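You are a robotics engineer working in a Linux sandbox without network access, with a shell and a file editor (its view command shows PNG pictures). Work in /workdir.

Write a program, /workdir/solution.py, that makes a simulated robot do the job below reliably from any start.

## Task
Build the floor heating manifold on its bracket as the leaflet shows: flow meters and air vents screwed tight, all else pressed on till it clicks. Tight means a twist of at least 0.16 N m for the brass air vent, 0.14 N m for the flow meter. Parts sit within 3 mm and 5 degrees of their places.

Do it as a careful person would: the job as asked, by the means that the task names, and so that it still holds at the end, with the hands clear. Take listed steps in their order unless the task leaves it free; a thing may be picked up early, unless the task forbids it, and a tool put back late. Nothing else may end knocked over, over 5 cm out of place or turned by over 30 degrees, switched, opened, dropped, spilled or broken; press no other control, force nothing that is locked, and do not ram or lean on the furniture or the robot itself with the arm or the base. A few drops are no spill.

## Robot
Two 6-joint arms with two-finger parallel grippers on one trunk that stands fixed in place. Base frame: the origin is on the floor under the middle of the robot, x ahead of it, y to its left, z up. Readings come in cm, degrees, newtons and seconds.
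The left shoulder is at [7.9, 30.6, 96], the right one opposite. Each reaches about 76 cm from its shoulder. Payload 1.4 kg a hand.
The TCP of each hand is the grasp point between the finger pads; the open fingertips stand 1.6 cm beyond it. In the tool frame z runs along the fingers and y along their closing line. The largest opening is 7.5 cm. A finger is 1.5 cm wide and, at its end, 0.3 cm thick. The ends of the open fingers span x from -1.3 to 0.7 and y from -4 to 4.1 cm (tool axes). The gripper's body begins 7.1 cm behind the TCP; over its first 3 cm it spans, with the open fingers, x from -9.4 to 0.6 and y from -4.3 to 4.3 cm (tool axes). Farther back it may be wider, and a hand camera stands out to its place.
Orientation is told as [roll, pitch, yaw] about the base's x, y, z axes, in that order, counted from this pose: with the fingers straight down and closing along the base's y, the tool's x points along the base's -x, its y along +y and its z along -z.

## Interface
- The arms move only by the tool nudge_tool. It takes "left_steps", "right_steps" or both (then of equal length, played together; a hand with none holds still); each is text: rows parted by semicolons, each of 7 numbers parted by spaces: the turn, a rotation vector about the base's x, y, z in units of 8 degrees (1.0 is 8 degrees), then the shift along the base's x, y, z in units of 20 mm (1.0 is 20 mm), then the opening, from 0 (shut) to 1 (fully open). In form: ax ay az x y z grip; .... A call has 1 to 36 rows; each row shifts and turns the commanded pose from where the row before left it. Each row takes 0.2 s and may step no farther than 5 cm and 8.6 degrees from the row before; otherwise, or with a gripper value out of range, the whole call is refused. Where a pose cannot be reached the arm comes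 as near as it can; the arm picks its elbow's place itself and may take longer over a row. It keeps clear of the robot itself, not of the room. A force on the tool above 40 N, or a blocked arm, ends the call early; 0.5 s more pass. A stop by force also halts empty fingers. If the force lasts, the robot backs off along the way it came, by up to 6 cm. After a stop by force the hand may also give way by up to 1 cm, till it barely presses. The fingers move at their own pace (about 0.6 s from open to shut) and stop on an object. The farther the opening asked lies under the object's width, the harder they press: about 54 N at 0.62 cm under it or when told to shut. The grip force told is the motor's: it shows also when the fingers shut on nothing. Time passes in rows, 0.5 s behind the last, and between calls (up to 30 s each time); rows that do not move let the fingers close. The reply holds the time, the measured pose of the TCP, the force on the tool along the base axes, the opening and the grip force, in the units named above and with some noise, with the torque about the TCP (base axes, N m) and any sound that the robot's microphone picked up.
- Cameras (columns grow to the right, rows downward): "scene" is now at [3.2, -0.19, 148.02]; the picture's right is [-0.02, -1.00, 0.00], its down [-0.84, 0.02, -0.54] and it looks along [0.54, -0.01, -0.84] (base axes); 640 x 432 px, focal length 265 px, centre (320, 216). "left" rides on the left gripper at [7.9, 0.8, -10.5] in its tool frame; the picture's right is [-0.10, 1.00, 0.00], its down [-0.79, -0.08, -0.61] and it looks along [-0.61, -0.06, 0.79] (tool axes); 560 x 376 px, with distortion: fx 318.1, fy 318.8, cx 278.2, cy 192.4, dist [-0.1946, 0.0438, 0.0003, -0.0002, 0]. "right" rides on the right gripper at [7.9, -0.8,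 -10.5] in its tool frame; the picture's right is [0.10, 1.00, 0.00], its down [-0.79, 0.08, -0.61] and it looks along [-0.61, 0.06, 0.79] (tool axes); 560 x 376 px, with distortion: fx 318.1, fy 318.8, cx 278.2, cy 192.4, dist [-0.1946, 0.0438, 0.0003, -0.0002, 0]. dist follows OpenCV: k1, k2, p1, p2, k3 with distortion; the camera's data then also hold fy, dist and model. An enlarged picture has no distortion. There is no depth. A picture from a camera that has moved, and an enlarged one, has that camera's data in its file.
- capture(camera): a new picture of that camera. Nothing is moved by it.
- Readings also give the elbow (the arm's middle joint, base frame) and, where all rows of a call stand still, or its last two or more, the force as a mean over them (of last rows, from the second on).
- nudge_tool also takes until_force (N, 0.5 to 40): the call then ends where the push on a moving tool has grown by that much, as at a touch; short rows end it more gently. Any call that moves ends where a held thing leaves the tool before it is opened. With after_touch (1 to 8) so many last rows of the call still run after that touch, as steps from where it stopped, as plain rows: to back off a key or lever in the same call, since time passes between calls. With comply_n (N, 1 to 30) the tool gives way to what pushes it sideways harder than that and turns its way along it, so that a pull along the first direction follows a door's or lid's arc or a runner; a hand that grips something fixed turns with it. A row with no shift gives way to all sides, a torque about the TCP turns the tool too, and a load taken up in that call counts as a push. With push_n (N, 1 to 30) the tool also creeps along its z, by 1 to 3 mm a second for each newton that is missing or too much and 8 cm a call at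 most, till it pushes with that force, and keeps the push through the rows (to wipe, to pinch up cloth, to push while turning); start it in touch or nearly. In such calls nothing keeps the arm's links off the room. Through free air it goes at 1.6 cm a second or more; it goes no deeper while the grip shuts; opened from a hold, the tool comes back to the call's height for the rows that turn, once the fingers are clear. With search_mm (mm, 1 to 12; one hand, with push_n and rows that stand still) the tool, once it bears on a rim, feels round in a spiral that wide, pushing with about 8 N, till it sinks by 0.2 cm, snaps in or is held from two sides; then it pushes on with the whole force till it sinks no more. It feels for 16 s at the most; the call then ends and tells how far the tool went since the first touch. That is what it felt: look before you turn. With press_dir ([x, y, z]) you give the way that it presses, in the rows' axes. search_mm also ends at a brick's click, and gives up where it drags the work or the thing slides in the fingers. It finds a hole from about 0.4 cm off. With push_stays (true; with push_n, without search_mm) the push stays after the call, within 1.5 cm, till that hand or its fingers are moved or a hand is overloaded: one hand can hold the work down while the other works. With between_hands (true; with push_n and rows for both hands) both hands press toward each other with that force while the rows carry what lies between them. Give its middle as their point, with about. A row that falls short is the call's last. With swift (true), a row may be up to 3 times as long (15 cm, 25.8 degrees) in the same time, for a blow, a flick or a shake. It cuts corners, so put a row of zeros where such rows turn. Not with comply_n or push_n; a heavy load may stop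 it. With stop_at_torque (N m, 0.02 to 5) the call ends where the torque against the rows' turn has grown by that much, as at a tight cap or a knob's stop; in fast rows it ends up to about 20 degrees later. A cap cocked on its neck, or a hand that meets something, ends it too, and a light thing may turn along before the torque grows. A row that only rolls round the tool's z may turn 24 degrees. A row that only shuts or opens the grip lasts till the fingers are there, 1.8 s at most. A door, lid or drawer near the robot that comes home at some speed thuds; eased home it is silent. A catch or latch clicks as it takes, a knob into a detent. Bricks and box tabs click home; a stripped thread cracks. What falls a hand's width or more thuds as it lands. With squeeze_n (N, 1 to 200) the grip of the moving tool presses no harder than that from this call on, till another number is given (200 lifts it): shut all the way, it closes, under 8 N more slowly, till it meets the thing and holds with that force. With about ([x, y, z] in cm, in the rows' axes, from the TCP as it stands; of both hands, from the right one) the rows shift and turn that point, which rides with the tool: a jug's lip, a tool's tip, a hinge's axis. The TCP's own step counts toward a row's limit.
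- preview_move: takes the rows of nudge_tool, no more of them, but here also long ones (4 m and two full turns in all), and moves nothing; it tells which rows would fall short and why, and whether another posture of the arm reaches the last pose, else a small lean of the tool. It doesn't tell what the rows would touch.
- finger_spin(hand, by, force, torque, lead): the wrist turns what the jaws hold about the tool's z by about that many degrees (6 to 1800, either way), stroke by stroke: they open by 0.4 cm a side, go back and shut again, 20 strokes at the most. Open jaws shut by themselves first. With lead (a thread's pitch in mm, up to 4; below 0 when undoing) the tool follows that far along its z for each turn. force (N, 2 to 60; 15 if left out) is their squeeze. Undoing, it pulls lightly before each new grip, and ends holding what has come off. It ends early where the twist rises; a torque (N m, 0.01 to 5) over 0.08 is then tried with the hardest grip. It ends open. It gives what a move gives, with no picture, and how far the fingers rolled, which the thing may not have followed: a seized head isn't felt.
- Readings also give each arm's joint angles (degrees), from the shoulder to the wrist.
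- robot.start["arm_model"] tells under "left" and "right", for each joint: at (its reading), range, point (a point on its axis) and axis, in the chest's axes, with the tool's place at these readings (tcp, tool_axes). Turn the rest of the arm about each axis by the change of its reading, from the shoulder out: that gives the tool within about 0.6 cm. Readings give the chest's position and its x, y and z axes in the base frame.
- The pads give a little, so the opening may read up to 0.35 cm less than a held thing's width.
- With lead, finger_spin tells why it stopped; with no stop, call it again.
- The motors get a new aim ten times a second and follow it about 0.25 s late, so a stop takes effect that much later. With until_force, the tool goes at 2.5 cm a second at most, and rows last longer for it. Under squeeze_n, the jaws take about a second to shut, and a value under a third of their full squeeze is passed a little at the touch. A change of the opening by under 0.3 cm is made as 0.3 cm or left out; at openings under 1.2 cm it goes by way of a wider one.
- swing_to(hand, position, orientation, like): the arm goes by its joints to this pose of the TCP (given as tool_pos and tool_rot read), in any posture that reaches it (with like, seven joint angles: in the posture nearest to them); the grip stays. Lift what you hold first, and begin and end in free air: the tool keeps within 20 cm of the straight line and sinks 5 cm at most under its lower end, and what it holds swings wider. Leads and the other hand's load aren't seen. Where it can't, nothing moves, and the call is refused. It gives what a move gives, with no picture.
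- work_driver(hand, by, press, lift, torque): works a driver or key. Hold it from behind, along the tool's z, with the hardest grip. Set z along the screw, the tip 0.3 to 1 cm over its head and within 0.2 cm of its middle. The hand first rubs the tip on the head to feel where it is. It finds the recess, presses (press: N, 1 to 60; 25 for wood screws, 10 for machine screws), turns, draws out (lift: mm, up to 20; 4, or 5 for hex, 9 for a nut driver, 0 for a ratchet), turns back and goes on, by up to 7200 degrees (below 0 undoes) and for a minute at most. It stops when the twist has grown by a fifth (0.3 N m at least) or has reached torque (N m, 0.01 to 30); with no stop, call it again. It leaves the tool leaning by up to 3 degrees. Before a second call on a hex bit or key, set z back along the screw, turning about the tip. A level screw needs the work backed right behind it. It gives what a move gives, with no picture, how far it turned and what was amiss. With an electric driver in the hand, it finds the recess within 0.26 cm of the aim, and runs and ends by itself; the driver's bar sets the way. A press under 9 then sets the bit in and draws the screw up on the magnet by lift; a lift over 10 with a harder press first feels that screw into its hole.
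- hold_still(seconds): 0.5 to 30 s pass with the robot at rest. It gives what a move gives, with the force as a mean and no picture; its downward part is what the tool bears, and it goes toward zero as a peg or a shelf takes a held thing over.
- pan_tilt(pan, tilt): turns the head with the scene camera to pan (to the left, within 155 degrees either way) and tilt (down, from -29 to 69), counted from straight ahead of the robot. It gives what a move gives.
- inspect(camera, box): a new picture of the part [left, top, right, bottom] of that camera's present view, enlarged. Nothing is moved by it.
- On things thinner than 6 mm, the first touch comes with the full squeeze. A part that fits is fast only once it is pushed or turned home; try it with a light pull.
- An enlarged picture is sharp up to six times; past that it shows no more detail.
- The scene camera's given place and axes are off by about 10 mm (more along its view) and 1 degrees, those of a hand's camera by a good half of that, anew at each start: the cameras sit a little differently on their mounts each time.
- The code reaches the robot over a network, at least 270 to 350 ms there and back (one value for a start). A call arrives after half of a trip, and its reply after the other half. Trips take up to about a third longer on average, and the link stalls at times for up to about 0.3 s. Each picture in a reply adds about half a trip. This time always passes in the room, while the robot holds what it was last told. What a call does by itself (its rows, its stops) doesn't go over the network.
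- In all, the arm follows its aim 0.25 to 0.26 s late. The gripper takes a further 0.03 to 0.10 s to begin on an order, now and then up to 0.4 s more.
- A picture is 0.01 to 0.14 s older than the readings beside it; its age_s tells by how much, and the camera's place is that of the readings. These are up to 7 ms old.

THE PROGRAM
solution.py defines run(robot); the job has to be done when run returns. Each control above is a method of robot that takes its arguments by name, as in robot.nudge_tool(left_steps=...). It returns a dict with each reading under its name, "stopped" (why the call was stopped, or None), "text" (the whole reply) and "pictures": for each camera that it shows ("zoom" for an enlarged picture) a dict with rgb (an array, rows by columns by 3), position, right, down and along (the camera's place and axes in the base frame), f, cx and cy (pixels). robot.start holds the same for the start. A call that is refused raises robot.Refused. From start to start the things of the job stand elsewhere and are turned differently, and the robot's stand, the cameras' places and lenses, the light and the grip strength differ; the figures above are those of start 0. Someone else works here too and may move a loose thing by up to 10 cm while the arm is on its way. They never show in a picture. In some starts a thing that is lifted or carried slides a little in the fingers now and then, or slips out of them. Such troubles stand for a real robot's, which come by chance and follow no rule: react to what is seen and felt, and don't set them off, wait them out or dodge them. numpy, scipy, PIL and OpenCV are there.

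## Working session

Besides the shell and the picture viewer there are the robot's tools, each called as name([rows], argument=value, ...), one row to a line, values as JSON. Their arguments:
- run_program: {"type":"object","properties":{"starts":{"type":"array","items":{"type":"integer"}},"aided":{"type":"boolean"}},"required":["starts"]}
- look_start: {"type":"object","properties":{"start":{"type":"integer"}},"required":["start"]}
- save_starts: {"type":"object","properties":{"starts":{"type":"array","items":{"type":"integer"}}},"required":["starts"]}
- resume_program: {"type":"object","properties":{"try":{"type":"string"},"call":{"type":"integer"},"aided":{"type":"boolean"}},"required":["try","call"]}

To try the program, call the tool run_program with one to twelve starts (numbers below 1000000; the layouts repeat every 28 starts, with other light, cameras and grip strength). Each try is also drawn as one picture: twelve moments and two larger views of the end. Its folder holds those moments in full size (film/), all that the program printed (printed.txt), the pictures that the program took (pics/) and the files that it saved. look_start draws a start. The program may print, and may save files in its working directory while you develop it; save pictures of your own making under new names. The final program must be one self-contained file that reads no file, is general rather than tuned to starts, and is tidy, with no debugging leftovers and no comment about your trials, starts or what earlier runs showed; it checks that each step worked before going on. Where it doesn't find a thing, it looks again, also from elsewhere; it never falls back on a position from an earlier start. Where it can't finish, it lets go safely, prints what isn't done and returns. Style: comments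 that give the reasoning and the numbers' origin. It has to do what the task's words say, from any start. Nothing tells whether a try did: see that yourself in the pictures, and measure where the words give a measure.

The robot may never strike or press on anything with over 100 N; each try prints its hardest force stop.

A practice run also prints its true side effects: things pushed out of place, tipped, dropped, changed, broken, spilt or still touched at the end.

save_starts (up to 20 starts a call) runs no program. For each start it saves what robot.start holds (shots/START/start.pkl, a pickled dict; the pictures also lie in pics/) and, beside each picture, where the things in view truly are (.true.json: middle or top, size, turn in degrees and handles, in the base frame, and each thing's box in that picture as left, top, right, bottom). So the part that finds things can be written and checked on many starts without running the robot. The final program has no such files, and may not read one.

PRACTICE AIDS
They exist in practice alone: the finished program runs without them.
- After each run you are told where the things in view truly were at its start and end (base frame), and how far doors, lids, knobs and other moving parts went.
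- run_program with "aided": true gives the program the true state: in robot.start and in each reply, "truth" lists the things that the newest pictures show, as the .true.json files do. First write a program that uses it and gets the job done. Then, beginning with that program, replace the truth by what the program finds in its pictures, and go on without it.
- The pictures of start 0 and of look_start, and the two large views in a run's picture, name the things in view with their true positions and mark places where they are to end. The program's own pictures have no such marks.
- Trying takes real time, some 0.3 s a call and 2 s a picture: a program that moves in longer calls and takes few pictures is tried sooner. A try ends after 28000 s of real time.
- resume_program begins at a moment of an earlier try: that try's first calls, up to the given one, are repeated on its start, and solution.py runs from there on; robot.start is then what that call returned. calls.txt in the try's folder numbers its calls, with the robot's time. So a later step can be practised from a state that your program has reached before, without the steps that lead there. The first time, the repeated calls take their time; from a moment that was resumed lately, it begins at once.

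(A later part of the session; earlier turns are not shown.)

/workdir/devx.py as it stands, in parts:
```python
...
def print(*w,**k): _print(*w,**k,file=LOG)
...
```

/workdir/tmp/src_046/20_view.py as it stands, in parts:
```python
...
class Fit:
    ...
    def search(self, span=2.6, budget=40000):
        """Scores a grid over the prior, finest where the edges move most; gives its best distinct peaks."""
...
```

```bash
cd /workdir; wc -l src/*; cat src/60_fitter.py
```

```text
    85 src/00_base.py
   150 src/10_shape.py
   216 src/20_view.py
   182 src/25_models.py
   176 src/28_find.py
    61 src/30_chain.py
   238 src/40_arm.py
   149 src/45_plan.py
   166 src/50_cell.py
   187 src/55_survey.py
   327 src/60_fitter.py
   228 src/70_job.py
  2165 total


# ---------------------------------------------------------------- taking a part and bringing it to its place

# Heights of a part's foot over its seat: from clear up it is free of everything, at rim it stands if it misses its
# hole, below throat it is surely in, and at loose it lies before it is pressed or screwed home. Then its weight in N.
Fitting = namedtuple('Fitting', 'clear rim throat loose weight', defaults=[0.0])
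FITTINGS = {
    'blue bar': Fitting(2.2, 2.2, 1.55, 0.2, 5.5),
    'red bar': Fitting(2.2, 2.2, 1.55, 0.2, 5.5),
    'flow meter': Fitting(0.8, 0.8, 0.63, 0.53),
    'air vent': Fitting(0.8, 0.8, 0.63, 0.53),
    'collar': Fitting(5.2, 3.8, 3.25, 0.0),
    'valve head': Fitting(1.15, 1.15, 0.75, 0.3),
    'blue thermometer': Fitting(2.0, 2.0, 1.55, 0.4),
    'red thermometer': Fitting(2.0, 2.0, 1.55, 0.4),
}
# The grips to turn the threaded parts by: deep enough for the pads not to roll off when they slip.
THREADED = {'flow meter': [Grip(1.0, 0.55, 2.54, 28)], 'air vent': [Grip(2.1, 0.8, 3.24, 27), Grip(3.0, 0.8, 3.24, 27)]}
THREAD = 1080                                   # degrees from loose to home
TIGHT = 0.22                                    # N m: a good third more than is asked for the vents
WRIST_TORQUE = 4.0                              # N m; much more, and the wrist lags so far that it counts as blocked

Plan = namedtuple('Plan', 'merit arm thing grip tilt take_azimuth set_azimuth end_azimuth')
Stroke = namedtuple('Stroke', 'merit arm grip tilt first last')


def sweep_from(comfort, start):
    """The azimuth up to which the hand can turn clockwise from AZIMUTHS[start], by 120 degrees at most."""
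    end = start
    while end > max(0, start - 16) and comfort[end - 1] > 0.2:
        end -= 1
    return AZIMUTHS[end]


def regripped(place, plan):
    """The place, spun about the part's axis by as much as the plan turns the part."""
    return place @ flat([0, 0, 0], plan.set_azimuth - plan.take_azimuth)


class Fitter(Surveyor):
    """The skills that the job is made of."""

    def settings(self, arm, grip, things, seat):
        """The tilts at which this arm can set one of these like things into the seat, and their rows of comforts."""
        name = things[0].name
        sets = comforts(arm, seat, grip, FITTINGS[name].clear + 1.0, self.obstacles(*things) + [Thing(name, seat)]
                        + [thing for thing in things if not thing.stands_in(seat)])
        return TILTS[sets.any(1)], sets[sets.any(1)]

    def plans(self, arm, grip, things, seat):
        """The ways for this arm to bring one of these like things to the seat with this grip."""
        tilts, sets = self.settings(arm, grip, things, seat)
        for thing in sorted(things, key=lambda thing: norm(thing.pose[:3, 3] - arm.chain.points[0])) if len(tilts) else ():
            takes, puts = comforts(arm, thing.pose, grip, 2.5, self.obstacles(), tilts), sets
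            one_heading = thing.shape.large() or thing.stands_in(seat)
            if one_heading:
                takes = puts = np.minimum(takes, sets)
            # Among equals, take the middle of what is possible; to start a thread, leave room to turn.
            takes, puts = (c + 0.2 * cv2.GaussianBlur(c, (0, 0), 1.5) * (c > 0) for c in (takes, puts))
            plans = []
            for tilt, take, put, comfort in zip(tilts, takes, puts, sets):
                ends = np.array([sweep_from(comfort, k) for k in range(len(AZIMUTHS))])
                put = put * (0.4 + 0.6 * np.minimum((AZIMUTHS - ends) / 75, 1) if thing.name in THREADED else 1)
                if take.any() and put.any():
                    plans.append(Plan(min(take.max(), put.max()) - 0.004 * abs(tilt - 40), arm, thing, grip, tilt,
                                      AZIMUTHS[(put if one_heading else take).argmax()], AZIMUTHS[put.argmax()],
                                      ends[put.argmax()]))
            yield from sorted(plans, key=lambda plan: -plan.merit)[:1]

    def plan(self, things, seat):
        """The first way that is comfortable, or else the best one; None if there is none."""
        best = None
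        for arm in sorted(self.arms.values(), key=lambda arm: norm(things[0].pose[:3, 3] - arm.chain.points[0])):
            for plan in (plan for grip in GRIPS[things[0].name] for plan in self.plans(arm, grip, things, seat)):
                if plan.merit > 0.8:
                    return plan
                if not best or plan.merit > best.merit:
                    best = plan
        return best

    def settle(self, arm, goal, point, within=0.15):
        """Goes straight to the goal; each move scatters by a millimetre, so it tries till this point is near enough."""
        for _ in range(4):
            arm.move(arm.straight(goal, 0.8))
            miss = carry(arm.here(), point) - carry(goal, point)
            if max(norm(miss[:2]), abs(miss[2])) < within:
                return
        if norm(miss) > 0.8:
            arm.snags.append(goal)
            raise Trouble('%s arm stays %.1f cm off its aim' % (arm.side, norm(miss)))

    def grasp(self, arm, thing, grip):
        arm.hand(0, grip.squeeze)
        self.note('  width', arm.width())
        if not -0.33 < arm.width() - grip.width < 0.25:
            raise Trouble('the fingers shut to %.1f cm on the %s' % (arm.width(), thing.name))

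    def take(self, plan):
        """Closes in on a part in three steps, with a look at each, and grips it."""
        self.note('plan', plan.merit, plan.arm.side, plan.thing.name, plan.thing.pose[:2, 3], lean_of(plan.thing.pose), plan.grip[:3], *plan[4:])
        arm, thing, grip = plan.arm, plan.thing, plan.grip

        def at():
            return grip_pose(thing.pose, grip, plan.take_azimuth, plan.tilt)

        self.make_way_for(arm)
        arm.opening, arm.squeeze = opening_for(grip.width), 200
        self.travel(arm, self.standoff(arm, at(), thing))
        self.locate_thing(arm, *arm.look(), thing, 0.4)
        arm.move(arm.straight(lifted(at(), 1.0), 1.5), rest=3)
        self.locate_thing(arm, *arm.look(), thing, 0.2)
        for _ in range(3):
            self.settle(arm, at(), TOE)
            view, q = arm.look(thing)
            self.locate_thing(arm, view, q, thing, 0.2)
            miss = carry(arm.pose_at(q), TOE) - carry(at(), TOE)
            if norm(miss[:2]) < 0.25 and abs(miss[2]) < 0.17:
                break
        hold = inv(arm.pose_at(q)) @ thing.pose
        self.grasp(arm, thing, grip)
        hold[1, 3] -= carry(hold @ grip.frame, grip.height * UP)[1]         # the fingers have centred it
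        arm.held, arm.hold, thing.level = thing, hold, False

    def lift(self, arm):
        arm.load, arm.held.aloft = FITTINGS[arm.held.name].weight, True
        arm.move(arm.toward(lifted(arm.here(), 2.5), 1.0), rest=0)

    def align(self, arm, seat, height):
        """Brings the held part over its seat, and looks till both the part and the hand are where they should be."""
        for _ in range(4):
            self.settle(arm, lifted(seat, height) @ inv(arm.hold), arm.hold[:3, 3])
            view, q = arm.look()
            self.check_hold(arm, view, q)
            self.locate_hand(arm, view, q)
            off = gap(arm.here() @ arm.hold, lifted(seat, height))
            self.note('  off', off)
            if norm(off[:2]) < 0.15 and abs(off[2]) < 0.3 and norm(off[3:5]) < 1.2:
                break

    def lower(self, arm, seat, height):
        arm.follow(arm.straight(lifted(seat, height) @ inv(arm.hold), 0.4))

    def gauge(self, arm, seat):
        """How far the held part is off its seat, while it touches there."""
        view, q = arm.look()
        self.check_hold(arm, view, q)
        seen = self.see_hand(arm, view, q, give=0.2)
        off = gap((seen[0] if seen else arm.here()) @ arm.hold, seat)
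        self.note('  gauge', off, 'by joints', gap(arm.here() @ arm.hold, seat)[:3], arm.force())
        return off

    def felt(self, arm, seat):
        """The seat moved sideways to where the joints feel the part in its hole: aimed there, nothing jams."""
        return pose(np.r_[gap(arm.here() @ arm.hold, seat)[:2], 0]) @ seat

    def sink(self, arm, seat, aim):
        """Lowers the held part into its hole, aiming so far beside it. If it bears on the rim, it is led round a
        spiral. Gives the seat as felt, or None if it did not go in."""
        fitting = FITTINGS[arm.held.name]
        aimed = pose(aim) @ lifted(seat, fitting.throat - 0.1)
        self.lower(arm, aimed, 0)
        for radii in ([], 0.1 + 0.017 * np.arange(30)):
            spots = [rot([0, 0, 36 * k]) @ [radius, 0, 0] for k, radius in enumerate(radii)] + [np.zeros(3)]
            arm.follow([arm.within_reach(pose(spot) @ aimed @ inv(arm.hold)) for spot in spots], push=(0, 0, -2))
            off = self.gauge(arm, seat)
            if off[2] < fitting.throat and norm(off[:2]) < 0.45:
                for height in (fitting.loose + 0.6, fitting.loose - 0.1)[fitting.throat < fitting.loose + 0.8:]:
                    self.lower(arm, self.felt(arm, seat), height)
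                return self.felt(arm, seat)

    def enter(self, arm, seat):
        """Brings the held part into its hole from above. The camera is least sure of its distance, so after a miss
        the part is lifted and aimed a little nearer or farther."""
        for shift in (0, -0.15, 0.15, -0.3, 0.3, 0):
            aim = shift * unit(arm.pose_at(arm.goal)[:3, 2] * [1, 1, 0])
            self.align(arm, pose(aim) @ seat, FITTINGS[arm.held.name].rim + 0.45)
            felt = self.sink(arm, seat, aim)
            if felt is not None:
                return felt
        raise Trouble('the %s does not go in' % arm.held.name)

    def holds(self, arm, seat, height):
        """Whether the part stays down when the hand rises by 7 mm, which pulls with about 5 N."""
        self.lower(arm, seat, height + 0.7)
        stays = self.gauge(arm, seat)[2] < height + 0.25
        if stays:
            self.lower(arm, seat, height)
        return stays

    def start_thread(self, arm, seat, felt, angle):
        """Turns the part that lies in its hole while pushing lightly, till its thread has caught."""
        loose = FITTINGS[arm.held.name].loose
        for _ in range(3):
            turned = [felt @ flat([0, 0, loose - 0.1], a) for a in np.arange(0, angle - 1, -7.5)]
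            arm.follow([arm.within_reach(T @ inv(arm.hold)) for T in turned], push=(0, 0, -4))
            if self.holds(arm, felt @ flat([0, 0, 0], angle), loose):
                arm.held.caught = True
                return
            arm.move([arm.within_reach(lifted(T, 0.9) @ inv(arm.hold)) for T in turned[::-1]])
            felt = self.enter(arm, seat)
        raise Trouble('the thread of the %s does not catch' % arm.held.name)

    def push_for(self, arm, down):
        """A push with this downward part, leant along the fingers as far as the weak wrist needs."""
        lever = arm.chain.forward(arm.goal)[:3, 2] * 0.21       # from the wrist's pitch joint to the fingertips, m
        ahead = max(0.0, (down * norm(lever[:2]) - WRIST_TORQUE) / -lever[2])
        return np.r_[ahead * unit(lever[:2]), -down]

    def press(self, arm, seat):
        """Pushes the held part harder and harder till it clicks, but stays under the robot's force stop of 40 N.
        It is wriggled meanwhile, so that neither it nor the joints stick."""
        arm.load, home = 0.0, lifted(seat, FITTINGS[arm.held.name].loose - 0.1)
        twist = 0 if arm.held.shape.large() else 3.5
        wriggle = [arm.within_reach(nudged(home, np.r_[0, 0, 0, turn]) @ inv(arm.hold)) for turn in
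                   ((1, 0, twist), (0, 1, 0), (-1, 0, -twist), (0, -1, 0), (0, 0, 0))]
        for force in range(0, 50, 5):
            arm.follow(wriggle if force > 5 else wriggle[-1:], push=self.push_for(arm, force), rest=1)
            self.note('  push', force, gap(arm.here() @ arm.hold, seat)[:3], arm.force(), arm.heard)
            if arm.clicked() or norm(arm.force()) > 32:
                break
        arm.follow(wriggle[-1:])
        if not (arm.clicked() or self.holds(arm, seat, 0.0)):
            self.lower(arm, home, 0)
            raise Trouble('the %s does not click' % arm.held.name)
        arm.held.caught = True

    def release(self, arm, opening):
        thing, arm.held, arm.load = arm.held, None, 0.0
        arm.hand(opening)
        arm.move(arm.toward(lifted(arm.pose_at(arm.goal), 0.8), 1.0), rest=0)
        arm.move(arm.toward(self.standoff(arm, arm.pose_at(arm.goal), thing)), rest=3)

    def put(self, arm, T):
        """Sets the held part down at pose T, where it need not enter anything, and lets go."""
        thing = arm.held
        self.lift(arm)
        self.travel(arm, lifted(T, 2.5) @ inv(arm.hold))
        self.align(arm, T, 1.2)
        self.lower(arm, T, -0.1)
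        thing.pose, thing.aloft = T if thing.shape.large() else spun(T), False
        self.release(arm, opening_for(arm.width()))
        self.locate_thing(arm, *arm.look(), thing, 0.6)

    def in_place(self, arm, thing):
        """Whether this hand's camera sees a thing at the bracket at its noted pose."""
        view, q = arm.look()
        self.locate_hand(arm, view, q)
        T = arm.pose_at(q)
        _, fit = refit(view, T @ arm.mount, thing.shape, thing.pose, [0.1, 0.1, 0.3, 0.5, 0.5, 0], self.covers(arm, T, thing))
        self.note('  inspect', thing.name, fit.support, fit.count, fit.x)
        return fit.support > 0.4 and norm(fit.x[:3]) < 0.4

    def inspect(self, arm, thing):
        """Makes sure of a mounted part: from where the hand has let go of it, or else from elsewhere."""
        if not (arm and self.in_place(arm, thing)):
            arm = self.go_to_see(thing)
            if not (arm and self.in_place(arm, thing)):
                thing.caught = False
                raise Trouble('the %s is not in its place' % thing.name)

    # ---- threads: the wrist cannot roll about an upright axis this far out, so the whole hand swings round the part

    def arc(self, arm, foot, grip, tilt, first, last):
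        return [arm.within_reach(grip_pose(foot, grip, azimuth, tilt))
                for azimuth in np.linspace(first, last, int(abs(last - first) / 8) + 2)[1:]]

    def best_stroke(self, thing, foot, handy):
        """The grip that allows the widest swing; the arm that is already there counts a little more."""
        strokes = []
        for arm, grip in product(self.arms.values(), THREADED[thing.name]):
            for tilt, comfort in zip(TILTS, comforts(arm, foot, grip, 0.8, self.obstacles(), looking=False)):
                for k in np.flatnonzero(comfort > 0.2):
                    last = sweep_from(comfort, k)
                    least = comfort[(AZIMUTHS >= last) & (AZIMUTHS <= AZIMUTHS[k])].min()
                    merit = (AZIMUTHS[k] - last) * (1 + least) * (1.2 if arm is handy else 1) - 0.3 * abs(tilt - 45)
                    strokes.append(Stroke(merit, arm, grip, tilt, AZIMUTHS[k], last))
        stroke = max(strokes, key=lambda stroke: stroke.merit, default=None)
        if not stroke or stroke.first - stroke.last < 20:
            raise Trouble('no hand can turn the %s' % thing.name)
        return stroke

    def turn(self, thing, foot, stroke, last, **options):
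        """Grips a part, swings round it to the azimuth last and lets go. Gives the azimuth reached, and whether
        the twist stopped the swing."""
        _, arm, grip, tilt, first, _ = stroke
        self.settle(arm, grip_pose(foot, grip, first, tilt), TOE, 0.25)
        self.grasp(arm, thing, grip)
        stopped = False
        try:
            arm.follow(self.arc(arm, foot, grip, tilt, first, last), **options)
        except Trouble as trouble:
            if 'torque' not in str(trouble):
                raise
            stopped = True
        reached = np.degrees(np.arctan2(*(inv(foot) @ arm.here())[1::-1, 2]))
        self.note('  turned', first - reached, stopped, arm.twist(foot[:3, 3]), arm.width())
        arm.hand(opening_for(grip.width))
        return reached, stopped

    def screw(self, thing, seat, handy):
        """Turns a started thread home, till two strokes running are stopped by the twist. Gives the arm that did it."""
        foot = lifted(seat, FITTINGS[thing.name].loose / 2)
        _, arm, grip, tilt, first, last = stroke = self.best_stroke(thing, foot, handy)
        self.note('  stroke', arm.side, grip[0], tilt, first, last)
        self.make_way_for(arm)
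        arm.opening = opening_for(grip.width)
        middle = (first + last) / 2
        self.travel(arm, self.standoff(arm, grip_pose(foot, grip, middle, tilt), thing))
        self.locate_hand(arm, *arm.look())
        arm.move(arm.straight(grip_pose(lifted(foot, 0.8), grip, middle, tilt), 1.5))
        self.locate_hand(arm, *arm.look())
        arm.move(self.arc(arm, lifted(foot, 0.8), grip, tilt, middle, first))
        self.locate_hand(arm, *arm.look())
        turned, stops = 0, 0
        while stops < 2:
            if turned > 1.5 * THREAD:
                raise Trouble('the %s does not get tight' % thing.name)
            reached, stopped = self.turn(thing, foot, stroke, last, stop_at_torque=TIGHT)
            turned, stops = turned + max(first - reached, 20), stops + 1 if stopped else 0
            arm.move(self.arc(arm, foot, grip, tilt, reached, first), rest=0)
        # A stop lets the hand recoil, which may ease the thread. So the last stroke is a plain one: its squeeze
        # lets the pads slip at about 0.35 N m, twice what is asked and still gentle.
        reached, _ = self.turn(thing, foot, stroke, max(last, first - 35))
        arm.move(self.arc(arm, foot, grip, tilt, reached, middle), rest=0)
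        self.release(arm, opening_for(grip.width))
        return arm
```

```bash
cd /workdir; cat sec.sh; ./sec.sh 051_start72 2 120 200 2>/dev/null | head -130 || true
```

```text
#!/bin/bash
# sec.sh run_folder step [n] [w] -> printed lines of one step
awk -v k="$2" '/^=== STEP/{p=($3==k)} p' /workdir/runs/$1/log.txt | grep -vE " found |^ +\[0\., [01]\., [01]\., 0\.\],$" | sed -E 's/Grip\(height=([0-9.]+).*/G\1/; s/  +/ /g; s/\[ /[/g' | cut -c1-${4:-140} | head -${3:-80}
=== STEP 2 flow meter left socket
[86 189] plan 1.03 right flow meter [65.05 -36.35] 0.0 (4.3, 0.5, 1.6) 60 52.5 67.5 -7.5
[89 204] thing flow meter 0.91 68 [-0.1 -0.02 -0. -0. -0.01 -0. ]
[91 208] thing flow meter 0.9 87 [-0. -0. -0. -0. -0.01 -0. ]
[94 212] thing flow meter 0.8 211 [0. 0.01 0. -0.02 -0.01 -0. ]
[95 214] width 1.51
[99 226] held 0.71 0.73 [-0.05 -0.01 -0. -0.11 -0.03 0.15]
[99 226] hand 0.75 550 [-0.02 -0.09 0.09 -0.14 0.12 -0.24]
[99 226] off [-0.04 -0.04 0.16 -0.02 -0.11 0.08]
[102 230] held 0.77 0.78 [-0.03 0. -0.02 -0. -0.02 0.01]
[102 230] hand 0.75 724 [0.01 -0.02 0.06 -0.23 -0.16 -0.18]
[102 230] gauge [-0.05 -0.05 0.45 -0.21 0.19 -0.28] by joints [-0.01 -0.04 0.33] [1.15 0.45 2.63]
[106 238] held 0.69 0.8 [-0.07 -0. -0.05 0.03 -2.43 -0.06]
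[106 238] hand 0.76 646 [0.16 -0.09 -0.35 0.08 0.17 0.02]
[106 238] gauge [-0.2 0.04 0.39 0.39 1.4 1.04] by joints [-0.35 0.12 0.65] [4.11 -0.56 -10.62]
[110 245] stroke left 1.0 60 30.0 -75.0
[113 258] hand 0.76 1029 [-0.07 -0.06 0.06 -0.05 -0.01 -0.16]
[115 261] hand 0.74 1158 [-0.05 -0.23 -0.01 -0.07 -0.23 -0.12]
[117 265] hand 0.77 957 [0.05 0.03 0.01 -0.04 0.01 -0.29]
[119 269] width 2.51
[120 273] turned 104.71 False 0.07 2.51
[124 281] width 2.51
 [125] SAID ['stopped in row 6 (left hand): the torque grew by the amount asked; the commanded pose is now the measured one']
[125 284] turned 29.06 True -0.23 2.51
[130 291] width 2.51
 [131] SAID ['stopped in row 3 (left hand): the torque grew by the amount asked; the commanded pose is now the measured one']
[131 293] turned 5.35 True -0.2 2.54
[136 299] width 2.48
[137 302] turned 34.71 False 0.06 2.48
[143 309] hand 0.78 440 [-0.1 -0.06 -0.12 0.03 -0.08 -0.16]
[143 309] inspect flow meter 0.87 108 [-0.05 0.01 0.41 -0.36 0.12 -0. ]
[145 312] hand 0.79 1292 [-0.03 -0.11 0.12 0.02 -0.27 -0.02]
[145 312] inspect flow meter 0.76 72 [-0. 0.01 0.36 0.1 -0.12 0. ]
DONE 2 flow meter 124 s [62.5, 4.0] t0 z86.2
CHECKPOINT 2 145
```

```bash
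cd /workdir; cat src/70_job.py
```

```text
# ---------------------------------------------------------------- the job

# The parts that the leaflet shows in one picture may be mounted in any order: if one kind cannot be got at, the
# other is done first, which makes room.
STAGES = (('blue bar', 'red bar'), ('flow meter', 'air vent'), ('collar',), ('valve head',), ('red thermometer', 'blue thermometer'))
ROUNDS, TRIES = 3, 3                            # for each stage, and for each step within a round


def steps(bracket):
    """The leaflet's steps in their order, as (part, its place in words, its seat)."""
    blue, red = (bracket @ pose(RAILS[colour]) for colour in ('blue', 'red'))
    ports = list(zip(('left', 'middle', 'right'), PORTS))
    bars = (('red', red), ('blue', blue))
    return ([('blue bar', 'front rail', blue), ('red bar', 'rear rail', red)]
            + [('flow meter', word + ' socket', red @ pose([0, y, BODY + 0.1])) for word, y in ports]
            + [('air vent', word + ' bar', bar @ pose([0, VENT_PORT, BODY + 0.1])) for word, bar in bars]
            + [('collar', word + ' meter', red @ pose([0, y, BODY + 1.3])) for word, y in ports]
            + [('valve head', word + ' boss', blue @ pose([0, y, BODY + 0.45])) for word, y in ports]
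            + [(word + ' thermometer', word + ' bar', bar @ pose([0, POCKET, BODY + 0.1])) for word, bar in bars])


class Job(Fitter):
    """Builds the manifold step by step; a step that goes wrong is tried again from a fresh look at the table."""

    def prepare(self):
        for arm in self.arms.values():
            self.calibrate_mount(arm)
            self.park(arm)
        bracket = self.find_bracket()
        self.steps, self.mishap = steps(bracket), None
        for arm in self.arms.values():
            self.make_way_for(arm)
            self.calibrate(arm, bracket)
        self.survey()

    def bring(self, plan, seat):
        """Takes a part and sets it loosely into this place. Gives the seat, turned the way the part is held: as
        seen and as felt."""
        arm, thing, fitting = plan.arm, plan.thing, FITTINGS[plan.thing.name]
        self.take(plan)
        turned, arm.heard = regripped(seat, plan), ''
        if thing.stands_in(seat) and (thing.pose - seat)[2, 3] < fitting.throat:
            felt = self.felt(arm, turned)
        else:
            self.lift(arm)
            self.travel(arm, lifted(turned, fitting.clear + 1.2) @ inv(arm.hold))
            if fitting.clear > fitting.rim + 0.2:
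                self.align(arm, turned, fitting.clear + 0.5)
            felt = self.enter(arm, turned)
        thing.pose, thing.aloft = lifted(seat, fitting.loose), False
        return turned, felt

    def stopovers(self, name, seat):
        """Free holes in which such a part can stand while it changes hands."""
        kin = [other for other in FITTINGS if FITTINGS[other] == FITTINGS[name] and not SHAPES[name].large()]
        return [place for part, _, place in self.steps if part in kin and place is not seat
                and all(norm(thing.pose[:3, 3] - place[:3, 3]) > 1 for thing in self.things)]

    def relay(self, name, seat, least):
        """Where one arm cannot well reach both a part and its seat, the part is first put within the other's reach."""
        legs = []
        for place in self.stopovers(name, seat):
            first = self.plan(self.named(name), place)
            second = first and self.plan([Thing(name, lifted(place, FITTINGS[name].loose))], seat)
            if second and min(first.merit, second.merit) > least:
                legs.append((min(first.merit, second.merit), first, place))
        if legs:
            _, first, place = max(legs, key=lambda leg: leg[0])
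            self.bring(first, place)
            self.release(first.arm, opening_for(first.grip.width))
        return bool(legs)

    def lays(self, thing, seat):
        """Poses in which the part could be laid down, the most promising first, each with its promise: a bar on its
        rest, another part well within the bare table near the robot, from where it can be brought to its seat."""
        others = [other for other in self.things if other is not thing and not other.shape.slab]
        if thing.shape.large():
            # Upright is best. On its side it is best far from the bracket, with its bosses turned toward the robot.
            lays = [((0.1 + 0.001 * abs(turn) if lean else 1) + 0.005 * x,
                     rest.pose @ flat([x, 0, RIBS + BODY / 2], turn) @ pose(R=rot([0, lean, 0])) @ pose(-BODY / 2 * UP))
                    for rest, lean, x in product(self.named('rest'), FALLEN[thing.name][1], (4, 0, -4)) for turn in {0, lean / 5}]
            return sorted((lay for lay in lays if room(carry(lay[1], thing.shape.hull()), others) > 1.5), key=lambda lay: -lay[0])
        spots = {np.argmax(np.minimum(self.leeway, 6) - 0.25 * np.linalg.norm(self.bare - [41, y, TABLE], axis=1))
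                 for y in range(-36, 37, 12)}
        ways = [(arm, grip, *self.settings(arm, grip, [thing], seat)) for arm in self.arms.values() for grip in GRIPS[thing.name]]
        lays = []
        for spot, lean, heading in product(self.bare[list(spots)], FALLEN[thing.name][1], range(0, 360, 30)):
            T = flat(spot, heading) @ pose(R=rot([0, lean, 0])) @ pose(-thing.shape.middle())
            T = lifted(T, TABLE - carry(T, thing.shape.hull())[:, 2].min())
            if room(carry(T, thing.shape.hull()), self.obstacles(thing)[1:]) > 1.5:
                onward = [np.minimum(comforts(arm, T, grip, 2.5, self.obstacles(thing), tilts, [0])[:, 0], sets.max(1)).max()
                          for arm, grip, tilts, sets in ways if len(tilts)]
                # Short ways count more: the part is carried low and not near the table's edges.
                lays.append(((0.1 + min(max(onward, default=0), 0.5)) * np.exp(-norm(spot - thing.middle()) / 40), T))
        return sorted(lays, key=lambda lay: -lay[0])

    def turning(self, thing, seat):
        """The best way to pick up a fallen part and lay it down anew, as (plan, its new pose); None if there is none."""
        picks, best, tilts = [], None, np.arange(-180, 180, 5)
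        for arm, grip in product(self.arms.values(), FALLEN[thing.name][0]):
            # Across its axis a part can be gripped from all round, from end to end only in one way.
            around = np.arange(-180, 180, 15) if lean_of(grip.frame) < 1 else np.zeros(1, int)
            takes = np.minimum(comforts(arm, thing.pose, grip, 2.5, self.obstacles(), tilts, around), 0.6)
            picks += [(arm, grip, around, tilts[takes.any(1)], takes[takes.any(1)])] if takes.any() else []
        for promise, T in self.lays(thing, seat) if picks else ():
            if best and best[0].merit > 0.5 * promise:
                break
            for arm, grip, around, tilts, takes in picks:
                # A bar keeps its heading in the hand; a turned part is spun so that the closing line is level.
                sides = around if thing.shape.large() else around[around % 180 == 0]
                puts = comforts(arm, T, grip, 2.5, self.obstacles(thing), tilts, sides, looking=False)
                if thing.shape.large():
                    takes = puts = np.minimum(takes, puts)
                both = np.minimum(takes.max(1), puts.max(1)) * promise
                k = both.argmax()
                if both[k] > (best[0].merit if best else 0):
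                    best = Plan(both[k], arm, thing, grip, tilts[k], around[takes[k].argmax()], sides[puts[k].argmax()], None), T
        return best

    def turn_over(self, things, seat):
        """The hand must come at a part in the same way when it takes it and when it sets it. If the part lies so
        that this cannot be, it is laid down in a better way."""
        for thing in things:
            turning = thing.name in FALLEN and self.turning(thing, seat)
            if turning:
                self.take(turning[0])
                self.put(turning[0].arm, regripped(turning[1], turning[0]))
                return True
        return False

    def choose(self, name, seat):
        """The way to bring a part to this seat; one that stands there already comes first."""
        things = [thing for thing in self.named(name) if thing.stands_in(seat)] or self.named(name)
        if not things:
            raise Trouble('no %s is in sight' % name)
        plan = self.plan(things, seat)
        for _ in range(3):
            if plan and (plan.merit > 0.15 or things[0].stands_in(seat)):
                break
            if not (self.relay(name, seat, plan.merit + 0.1 if plan else -1)
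                    or self.turn_over([thing for thing in things if not (plan and thing.level)], seat)):
                break
            plan = self.plan(things, seat)
        if not plan:
            raise Trouble('no hand can bring the %s to its place' % name)
        return plan

    def mount(self, name, seat):
        arm, thing = None, next((thing for thing in self.named(name) if thing.caught and thing.stands_in(seat)), None)
        if not thing:
            plan = self.choose(name, seat)
            arm, thing = plan.arm, plan.thing
            turned, felt = self.bring(plan, seat)
            if name in THREADED:
                self.start_thread(arm, turned, felt, plan.end_azimuth - plan.set_azimuth)
            else:
                self.press(arm, felt)
            self.release(arm, opening_for(plan.grip.width))
        if name in THREADED:
            arm = self.screw(thing, seat, arm)
        thing.pose = seat
        self.inspect(arm, thing)
        thing.fixed = True

    def free_hands(self):
        """Sets back what a hand still holds, unless it stands in its hole, and takes both hands clear."""
        for arm in self.arms.values():
            with suppress(Trouble):
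                if arm.held:
                    arm.hand(0, arm.squeeze)    # this tells if the fingers are empty
                    if arm.held.aloft:
                        self.put(arm, arm.held.pose)
            with suppress(Trouble):
                if arm.opening < 1 or self.clearance(arm, arm.here()) < 1:
                    self.release(arm, opening_for(arm.width()) if arm.opening < 1 else arm.opening)
            with suppress(Trouble):
                self.park(arm)

    def recover(self, name, seat):
        """After a mishap the part may be anywhere, also in its hole or a neighbouring one."""
        self.things = [thing for thing in self.things if thing.name != name or thing.fixed or thing.caught or thing.level]
        for place in [seat] + self.stopovers(name, seat):
            if self.missing(name) and not any(thing.stands_in(place) and thing.name == name for thing in self.things):
                thing = self.occupant(name, place, {0.0, FITTINGS[name].loose, FITTINGS[name].rim})
                self.things += [thing] if thing else []
        self.survey(wanted=name)

    def do_step(self, name, where, seat):
        """Mounts one part, looking at the table anew after each mishap. Tells whether it is in its place."""
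        for _ in range(TRIES):
            try:
                if self.mishap:
                    self.recover(*self.mishap)
                self.mishap = None
                self.mount(name, seat)
                return True
            except Trouble as trouble:
                print('%s, %s: %s' % (name, where, trouble))
                self.mishap = self.mishap or (name, seat)
                self.free_hands()
        return False

    def build(self):
        """Does the stages in their order, up to the first that cannot be finished. Gives the steps that are left."""
        try:
            self.prepare()
        except Trouble as trouble:
            print(trouble)
            self.free_hands()
            return steps(np.eye(4))
        left = self.steps
        for stage in STAGES:
            for name in stage * ROUNDS:
                for step in [step for step in left if step[0] == name]:
                    if not self.do_step(*step):
                        break
                    left = [other for other in left if other is not step]
            if any(step[0] in stage for step in left):
                break
        self.free_hands()
        return left


def run(robot):
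    left = Job(robot).build()
    print('Not done: ' + '; '.join('%s (%s)' % step[:2] for step in left) if left else 'The manifold is built.')
```

```bash
cd /workdir; cat > t70.py <<'E'
import re,glob,sys
for d in sorted(glob.glob('runs/04[5-9]_start*')+glob.glob('runs/05*_start*')):
    try: L=open(d+'/log.txt').read().split('\n')
    except: continue
    seq=[];name=None;start=0
    for l in L:
        if l.startswith('=== STEP'): name=l[9:]; seq=[]
        m=re.search(r'plan [\d.]+ \w+ (flow meter|air vent).*\) +(\S+) +(\S+) +(\S+) +(\S+)$',l)
        if m: start=float(m.group(4))-float(m.group(5))
        m=re.search(r'turned (\S+) (True|False) (\S+)',l)
        if m: seq.append((float(m.group(1)),m.group(2)=='True',float(m.group(3))))
        if 'inspect' in l and seq:
            tot=start; s=''
            for a,st,tw in seq:
                tot+=a
                if st: s+=' S%d(%d,%.2f)'%(tot,a,tw)
            z=re.search(r'\[ *(\S+) +(\S+) +(\S+)',l.split('inspect')[1]).group(3)
            print(d[5:],name[:8],s,'| plain %d %.2f'%(seq[-1][0],seq[-1][2]),'z',z); seq=[]
E
python t70.py | cut -c1-150
```

```text
047_start57 2 flow m  S796(81,-0.11) S1083(42,-0.27) S1085(1,-0.25) | plain 33 0.65 z 0.05
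047_start57 3 flow m  S1115(82,-0.26) S1123(7,-0.28) | plain 33 0.67 z 0.01
047_start57 4 flow m  S1095(97,-0.25) S1096(1,-0.33) | plain 35 0.30 z -0.01
047_start57 5 air ve  S1159(36,-0.36) S1262(0,-0.32) S1263(0,-0.32) | plain 35 0.21 z 0.04
047_start57 6 air ve  S1080(54,-0.29) S1095(14,-0.35) | plain 33 0.47 z 0.03
047_start58 2 flow m  S1103(61,-0.24) S1107(3,-0.31) | plain 33 0.62 z 0.03
047_start58 3 flow m  S1093(25,-0.28) S1103(10,-0.30) | plain 33 0.61 z 0.02
047_start58 4 flow m  S510(31,-0.22) S1066(41,-0.28) S1078(11,-0.30) | plain 34 0.41 z 0.
047_start58 5 air ve  S1125(18,-0.33) S1127(1,-0.33) | plain 34 0.42 z 0.05
047_start58 6 air ve  S1105(76,-0.31) S1126(20,-0.13) | plain 34 0.34 z 0.03
047_start59 2 flow m  S1102(70,-0.25) S1111(9,-0.30) | plain 33 0.52 z 0.06
047_start59 3 flow m  S1084(48,-0.29) S1084(0,-0.25) | plain 33 0.50 z 0.05
047_start59 4 flow m  S1121(41,-0.31) S1133(11,-0.29) | plain 34 0.31 z 0.03
047_start59 5 air ve  S1058(43,-0.27) S1059(1,-0.29) | plain 35 0.33 z 0.02
047_start59 6 air ve  S1103(70,-0.26) S1104(1,-0.30) | plain 32 0.56 z 0.01
047_start60 2 flow m  S300(47,-0.14) S727(46,-0.13) S1087(73,-0.29) S1093(6,-0.26) | plain 33 0.48 z 0.03
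047_start60 3 flow m  S1088(32,-0.28) S1100(12,-0.29) | plain 34 0.43 z 0.02
047_start60 4 flow m  S192(21,-0.21) S1096(78,-0.28) S1098(1,-0.29) | plain 34 0.40 z -0.01
047_start60 5 air ve  S1112(103,-0.00) S1114(1,-0.37) | plain 33 0.55 z 0.03
047_start60 6 air ve  S1082(63,-0.31) S1084(1,-0.29) | plain 33 0.40 z 0.02
047_start61 2 flow m  S1111(100,-0.29) S1114(2,-0.31) | plain 33 0.54 z 0.02
047_start61 3 flow m  S1111(45,-0.27) S1116(5,-0.28) | plain 33 0.39 z 0.03
047_start61 4 flow m  S753(19,-0.22) S1063(88,-0.25) S1064(1,-0.22) | plain 33 0.27 z 0.02
047_start61 5 air ve  S1118(104,-0.04) S1121(2,-0.31) | plain 35 0.28 z 0.05
047_start61 6 air ve  S1080(59,-0.30) S1081(1,-0.34) | plain 32 0.59 z 0.01
047_start62 2 flow m  S1103(18,-0.28) S1115(11,-0.26) | plain 33 0.61 z 0.04
047_start62 3 flow m  S1093(37,-0.28) S1106(13,-0.29) | plain 32 0.47 z 0.01
047_start62 4 flow m  S925(33,-0.28) S1097(68,-0.28) S1119(22,-0.25) | plain 34 0.32 z 0.01
047_start62 5 air ve  S1068(29,-0.28) S1071(2,-0.32) | plain 33 0.57 z 0.05
047_start62 6 air ve  S1099(38,-0.27) S1115(16,-0.30) | plain 33 0.34 z 0.02
047_start63 2 flow m  S1107(55,-0.30) S1116(9,-0.27) | plain 33 0.63 z 0.07
047_start63 3 flow m  S1116(96,0.10) S1120(4,-0.27) | plain 33 0.49 z 0.03
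047_start63 4 flow m  S1052(38,-0.29) S1059(7,-0.31) | plain 33 0.44 z 0.02
047_start63 5 air ve  S1073(32,-0.29) S1083(10,-0.32) | plain 33 0.37 z 0.05
047_start63 6 air ve  S1072(41,-0.23) S1079(6,-0.31) | plain 34 0.27 z -0.
047_start64 2 flow m  S1093(57,-0.27) S1103(9,-0.32) | plain 33 0.61 z 0.01
047_start64 3 flow m  S1099(41,-0.29) S1188(1,-0.31) S1189(1,-0.28) | plain 33 0.36 z 0.07
047_start64 4 flow m  S1068(110,0.07) S1079(10,-0.29) | plain 34 0.41 z 0.03
047_start64 5 air ve  S1093(20,-0.35) S1095(1,-0.12) | plain 34 0.36 z 0.07
047_start64 6 air ve  S1089(48,-0.30) S1102(12,-0.32) | plain 34 0.41 z 0.
047_start65 2 flow m  S66(13,-0.15) S1113(45,-0.28) S1122(9,-0.30) | plain 33 0.55 z 0.02
047_start65 3 flow m  S483(9,-0.28) S1080(27,-0.31) S1082(1,-0.29) | plain 34 0.44 z 0.04
047_start65 4 flow m  S1153(29,-0.30) S1171(18,-0.25) S1177(5,-0.24) S1182(5,-0.28) | plain 34 0.36 z 0.03
047_start65 5 air ve  S1215(11,-0.29) S1228(12,-0.27) | plain 34 0.44 z 0.02
047_start65 6 air ve  S1083(57,-0.25) S1084(1,-0.24) | plain 33 0.34 z 0.01
047_start66 2 flow m  S534(95,-0.05) S1068(54,-0.23) S1069(0,-0.31) | plain 33 0.53 z 0.01
047_start66 3 flow m  S1106(38,-0.24) S1107(1,-0.27) | plain 34 0.37 z 0.03
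047_start66 4 flow m  S756(21,-0.21) S1071(94,-0.27) S1075(3,-0.28) | plain 34 0.61 z 0.03
047_start66 5 air ve  S1115(2,-0.34) S1116(1,-0.33) | plain 34 0.47 z 0.06
047_start66 6 air ve  S1088(62,-0.28) S1113(24,-0.25) | plain 34 0.27 z 0.02
047_start67 2 flow m  S476(86,-0.19) S1099(103,0.27) S1104(4,-0.36) S1111(7,-0.29) | plain 33 0.47 z 0.05
047_start67 3 flow m  S1080(73,-0.31) S1088(7,-0.30) | plain 34 0.54 z 0.01
047_start67 4 flow m  S1113(91,-0.31) S1125(12,-0.29) | plain 34 0.58 z 0.03
047_start67 5 air ve  S1060(39,-0.33) S1062(1,-0.31) | plain 34 0.26 z 0.04
047_start67 6 air ve  S1101(69,-0.31) S1104(3,-0.19) | plain 33 0.36 z -0.01
047_start68 2 flow m  S446(18,-0.24) S1077(40,-0.24) S1089(11,-0.28) | plain 33 0.63 z 0.02
047_start68 3 flow m  S1075(36,-0.27) S1086(10,-0.26) | plain 34 0.59 z 0.02
047_start68 4 flow m  S1057(40,-0.28) S1070(13,-0.30) | plain 33 0.25 z -0.01
047_start68 5 air ve  S1058(95,-0.31) S1094(36,-0.26) | plain 37 0.40 z 0.02
047_start68 6 air ve  S1080(60,-0.33) S1093(12,-0.37) | plain 34 0.37 z 0.03
048_start67 2 flow m  S722(18,-0.13) S1078(43,-0.28) S1087(9,-0.27) | plain 33 0.47 z 0.06
049_start63 2 flow m  S1108(53,-0.29) S1114(6,-0.28) | plain 33 0.50 z 0.08
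049_start63 3 flow m  S1102(90,-0.28) S1106(4,-0.27) | plain 33 0.29 z 0.03
049_start63 4 flow m  S1059(54,-0.25) S1070(11,-0.28) | plain 34 0.49 z 0.
049_start65 2 flow m  S1103(43,-0.30) S1112(8,-0.29) | plain 33 0.56 z 0.02
049_start65 3 flow m  S1092(39,-0.27) S1094(1,-0.30) | plain 34 0.50 z 0.05
049_start65 4 flow m  S1177(57,-0.28) S1179(2,-0.27) | plain 35 0.38 z 0.04
049_start67 2 flow m  S1100(98,-0.27) S1104(3,-0.26) | plain 33 0.52 z 0.04
049_start67 3 flow m  S230(52,-0.39) S1065(13,-0.28) S1073(7,-0.26) | plain 34 0.59 z 0.01
049_start67 4 flow m  S1095(75,-0.25) S1109(14,-0.26) | plain 34 0.48 z 0.02
049_start68 2 flow m  S1204(78,-0.27) S1214(10,-0.29) | plain 34 0.56 z 0.01
049_start68 3 flow m  S1095(32,-0.25) S1100(5,-0.29) | plain 33 0.67 z 0.01
049_start68 4 flow m  S1070(109,-0.29) S1073(2,-0.30) | plain 35 0.27 z 0.01
051_start56 2 flow m  S1090(31,-0.25) S1094(4,-0.44) | plain 33 0.48 z 0.04
051_start56 3 flow m  S1084(32,-0.28) S1087(3,-0.29) | plain 33 0.50 z 0.04
051_start56 5 air ve  S1178(19,-0.32) S1180(2,-0.35) | plain 34 0.46 z 0.03
051_start56 6 air ve  S1098(66,-0.29) S1100(1,-0.34) | plain 34 0.47 z 0.03
051_start60 2 flow m  S757(18,-0.21) S1068(20,-0.25) S1081(12,-0.24) | plain 33 0.65 z 0.04
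051_start60 3 flow m  S1098(39,-0.25) S1101(2,-0.25) | plain 34 0.32 z 0.03
051_start60 4 flow m  S1108(99,-0.29) S1111(2,-0.30) | plain 34 0.55 z -0.
051_start60 5 air ve  S1124(104,0.20) S1128(3,-0.40) | plain 34 0.38 z 0.04
051_start60 6 air ve  S1110(76,-0.23) S1114(3,-0.33) | plain 34 0.40 z 0.04
051_start63 2 flow m  S1094(41,-0.28) S1097(2,-0.32) | plain 33 0.55 z 0.05
051_start63 3 flow m  S1120(87,-0.30) S1122(2,-0.48) | plain 34 0.40 z 0.03
051_start63 4 flow m  S463(51,-0.16) S798(111,-0.06) S1066(43,-0.28) S1077(11,-0.27) | plain 33 0.49 z 0.03
051_start63 5 air ve  S1080(33,-0.36) S1082(2,-0.36) | plain 34 0.32 z 0.06
051_start63 6 air ve  S1116(58,-0.30) S1119(2,-0.34) | plain 34 0.43 z -0.01
051_start69 2 flow m  S1112(60,-0.29) S1115(2,-0.33) | plain 33 0.49 z 0.05
051_start69 3 flow m  S1103(55,-0.16) S1105(1,-0.26) | plain 34 0.56 z 0.02
051_start69 4 flow m  S1083(107,-0.30) S1087(4,-0.27) | plain 35 0.45 z 0.01
051_start69 5 air ve  S1144(16,-0.34) S1146(2,-0.24) | plain 34 0.52 z 0.03
051_start69 6 air ve  S1103(47,-0.31) S1106(2,-0.26) | plain 34 0.30 z 0.07
051_start70 2 flow m  S1144(96,0.09) S1147(3,-0.24) | plain 34 0.40 z 0.02
051_start70 3 flow m  S1089(26,-0.27) S1093(4,-0.29) | plain 34 0.52 z 0.02
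051_start70 4 flow m  S1107(98,-0.26) S1110(3,-0.29) | plain 33 0.58 z 0.02
051_start70 5 air ve  S1121(104,0.04) S1124(3,-0.30) | plain 34 0.43 z 0.05
051_start70 6 air ve  S1093(54,-0.25) S1096(2,-0.32) | plain 33 0.55 z 0.04
051_start71 2 flow m  S1089(67,-0.29) S1092(3,-0.29) | plain 33 0.63 z 0.03
051_start71 3 flow m  S1093(34,-0.27) S1095(2,-0.29) | plain 33 0.56 z 0.01
051_start71 4 flow m  S1093(10,-0.34) S1096(2,-0.28) | plain 35 0.44 z 0.01
051_start71 5 air ve  S1135(51,-0.30) S1137(1,-0.30) | plain 34 0.34 z 0.04
051_start71 6 air ve  S1092(60,-0.25) S1095(3,-0.28) | plain 33 0.55 z 0.05
051_start72 2 flow m  S208(29,-0.23) S214(5,-0.20) | plain 34 0.06 z 0.41
051_start72 3 flow m  S364(18,-0.24) S1084(89,-0.07) S1088(4,-0.27) | plain 33 0.67 z 0.02
051_start72 4 flow m  S1095(7,-0.28) S1098(3,-0.26) | plain 33 0.46 z 0.01
051_start72 5 air ve  S1083(111,0.01) S1086(3,-0.29) | plain 35 0.13 z 0.06
051_start72 6 air ve  S1129(47,-0.28) S1132(3,-0.35) | plain 33 0.42 z 0.06
051_start73 2 flow m  S756(41,-0.19) S1093(46,-0.27) S1095(2,-0.28) | plain 34 0.47 z 0.01
051_start73 5 air ve  S1221(95,-0.33) S1226(5,-0.35) | plain 34 0.35 z 0.09
051_start73 6 air ve  S1114(55,-0.27) S1117(3,-0.31) | plain 33 0.35 z 0.07
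051_start73 3 flow m  S489(25,-0.30) S492(3,-0.30) | plain 33 0.27 z 0.01
051_start73 4 flow m  S150(5,-0.32) S237(13,-0.25) S472(14,-0.23) S671(13,-0.28) S1126(9,-0.27) S1130(4,-0.28) | plain 34 0.33 z 0.01
051_start85 2 flow m  S1103(60,-0.28) S1106(3,-0.30) | plain 33 0.42 z 0.02
051_start85 3 flow m  S1115(70,-0.29) S1117(2,-0.33) | plain 34 0.39 z 0.01
051_start85 4 flow m  S1119(100,-0.29) S1122(3,-0.26) | plain 34 0.61 z 0.02
051_start85 5 air ve  S1150(25,-0.34) S1155(4,-0.26) | plain 34 0.47 z 0.03
051_start85 6 air ve  S1089(57,-0.24) S1091(2,-0.34) | plain 34 0.26 z 0.01
051_start86 2 flow m  S861(44,-0.22) S1090(5,-0.43) S1094(3,-0.34) | plain 33 0.43 z 0.03
051_start86 3 flow m  S1092(31,-0.27) S1095(3,-0.31) | plain 33 0.50 z 0.06
051_start86 4 flow m  S1112(103,-0.23) S1118(5,-0.30) | plain 33 0.38 z 0.04
051_start86 5 air ve  S1136(13,-0.30) S1139(3,-0.21) | plain 34 0.35 z 0.03
051_start86 6 air ve  S1101(59,-0.30) S1105(3,-0.31) | plain 33 0.62 z 0.04
051_start87 2 flow m  S1083(50,-0.28) S1086(2,-0.31) | plain 33 0.57 z 0.02
051_start87 3 flow m  S1097(52,-0.26) S1100(3,-0.32) | plain 33 0.59 z -0.02
051_start87 4 flow m  S571(46,-0.14) S1139(6,-0.26) S1144(5,-0.25) | plain 34 0.41 z -0.01
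051_start87 5 air ve  S1086(43,-0.29) S1088(2,-0.29) | plain 34 0.39 z 0.
051_start87 6 air ve  S1088(10,-0.24) S1091(3,-0.25) | plain 33 0.60 z 0.05
051_start88 2 flow m  S527(21,-0.15) S770(19,-0.18) S1100(105,-0.29) S1105(4,-0.28) | plain 33 0.59 z 0.01
051_start88 3 flow m  S1086(33,-0.25) S1090(3,-0.29) | plain 33 0.44 z 0.01
051_start88 4 flow m  S1120(104,-0.07) S1124(4,-0.31) | plain 33 0.59 z 0.
051_start88 5 air ve  S1120(102,-0.24) S1124(3,-0.37) | plain 34 0.49 z 0.05
051_start88 6 air ve  S1136(92,-0.30) S1139(3,-0.31) | plain 34 0.33 z 0.03
```

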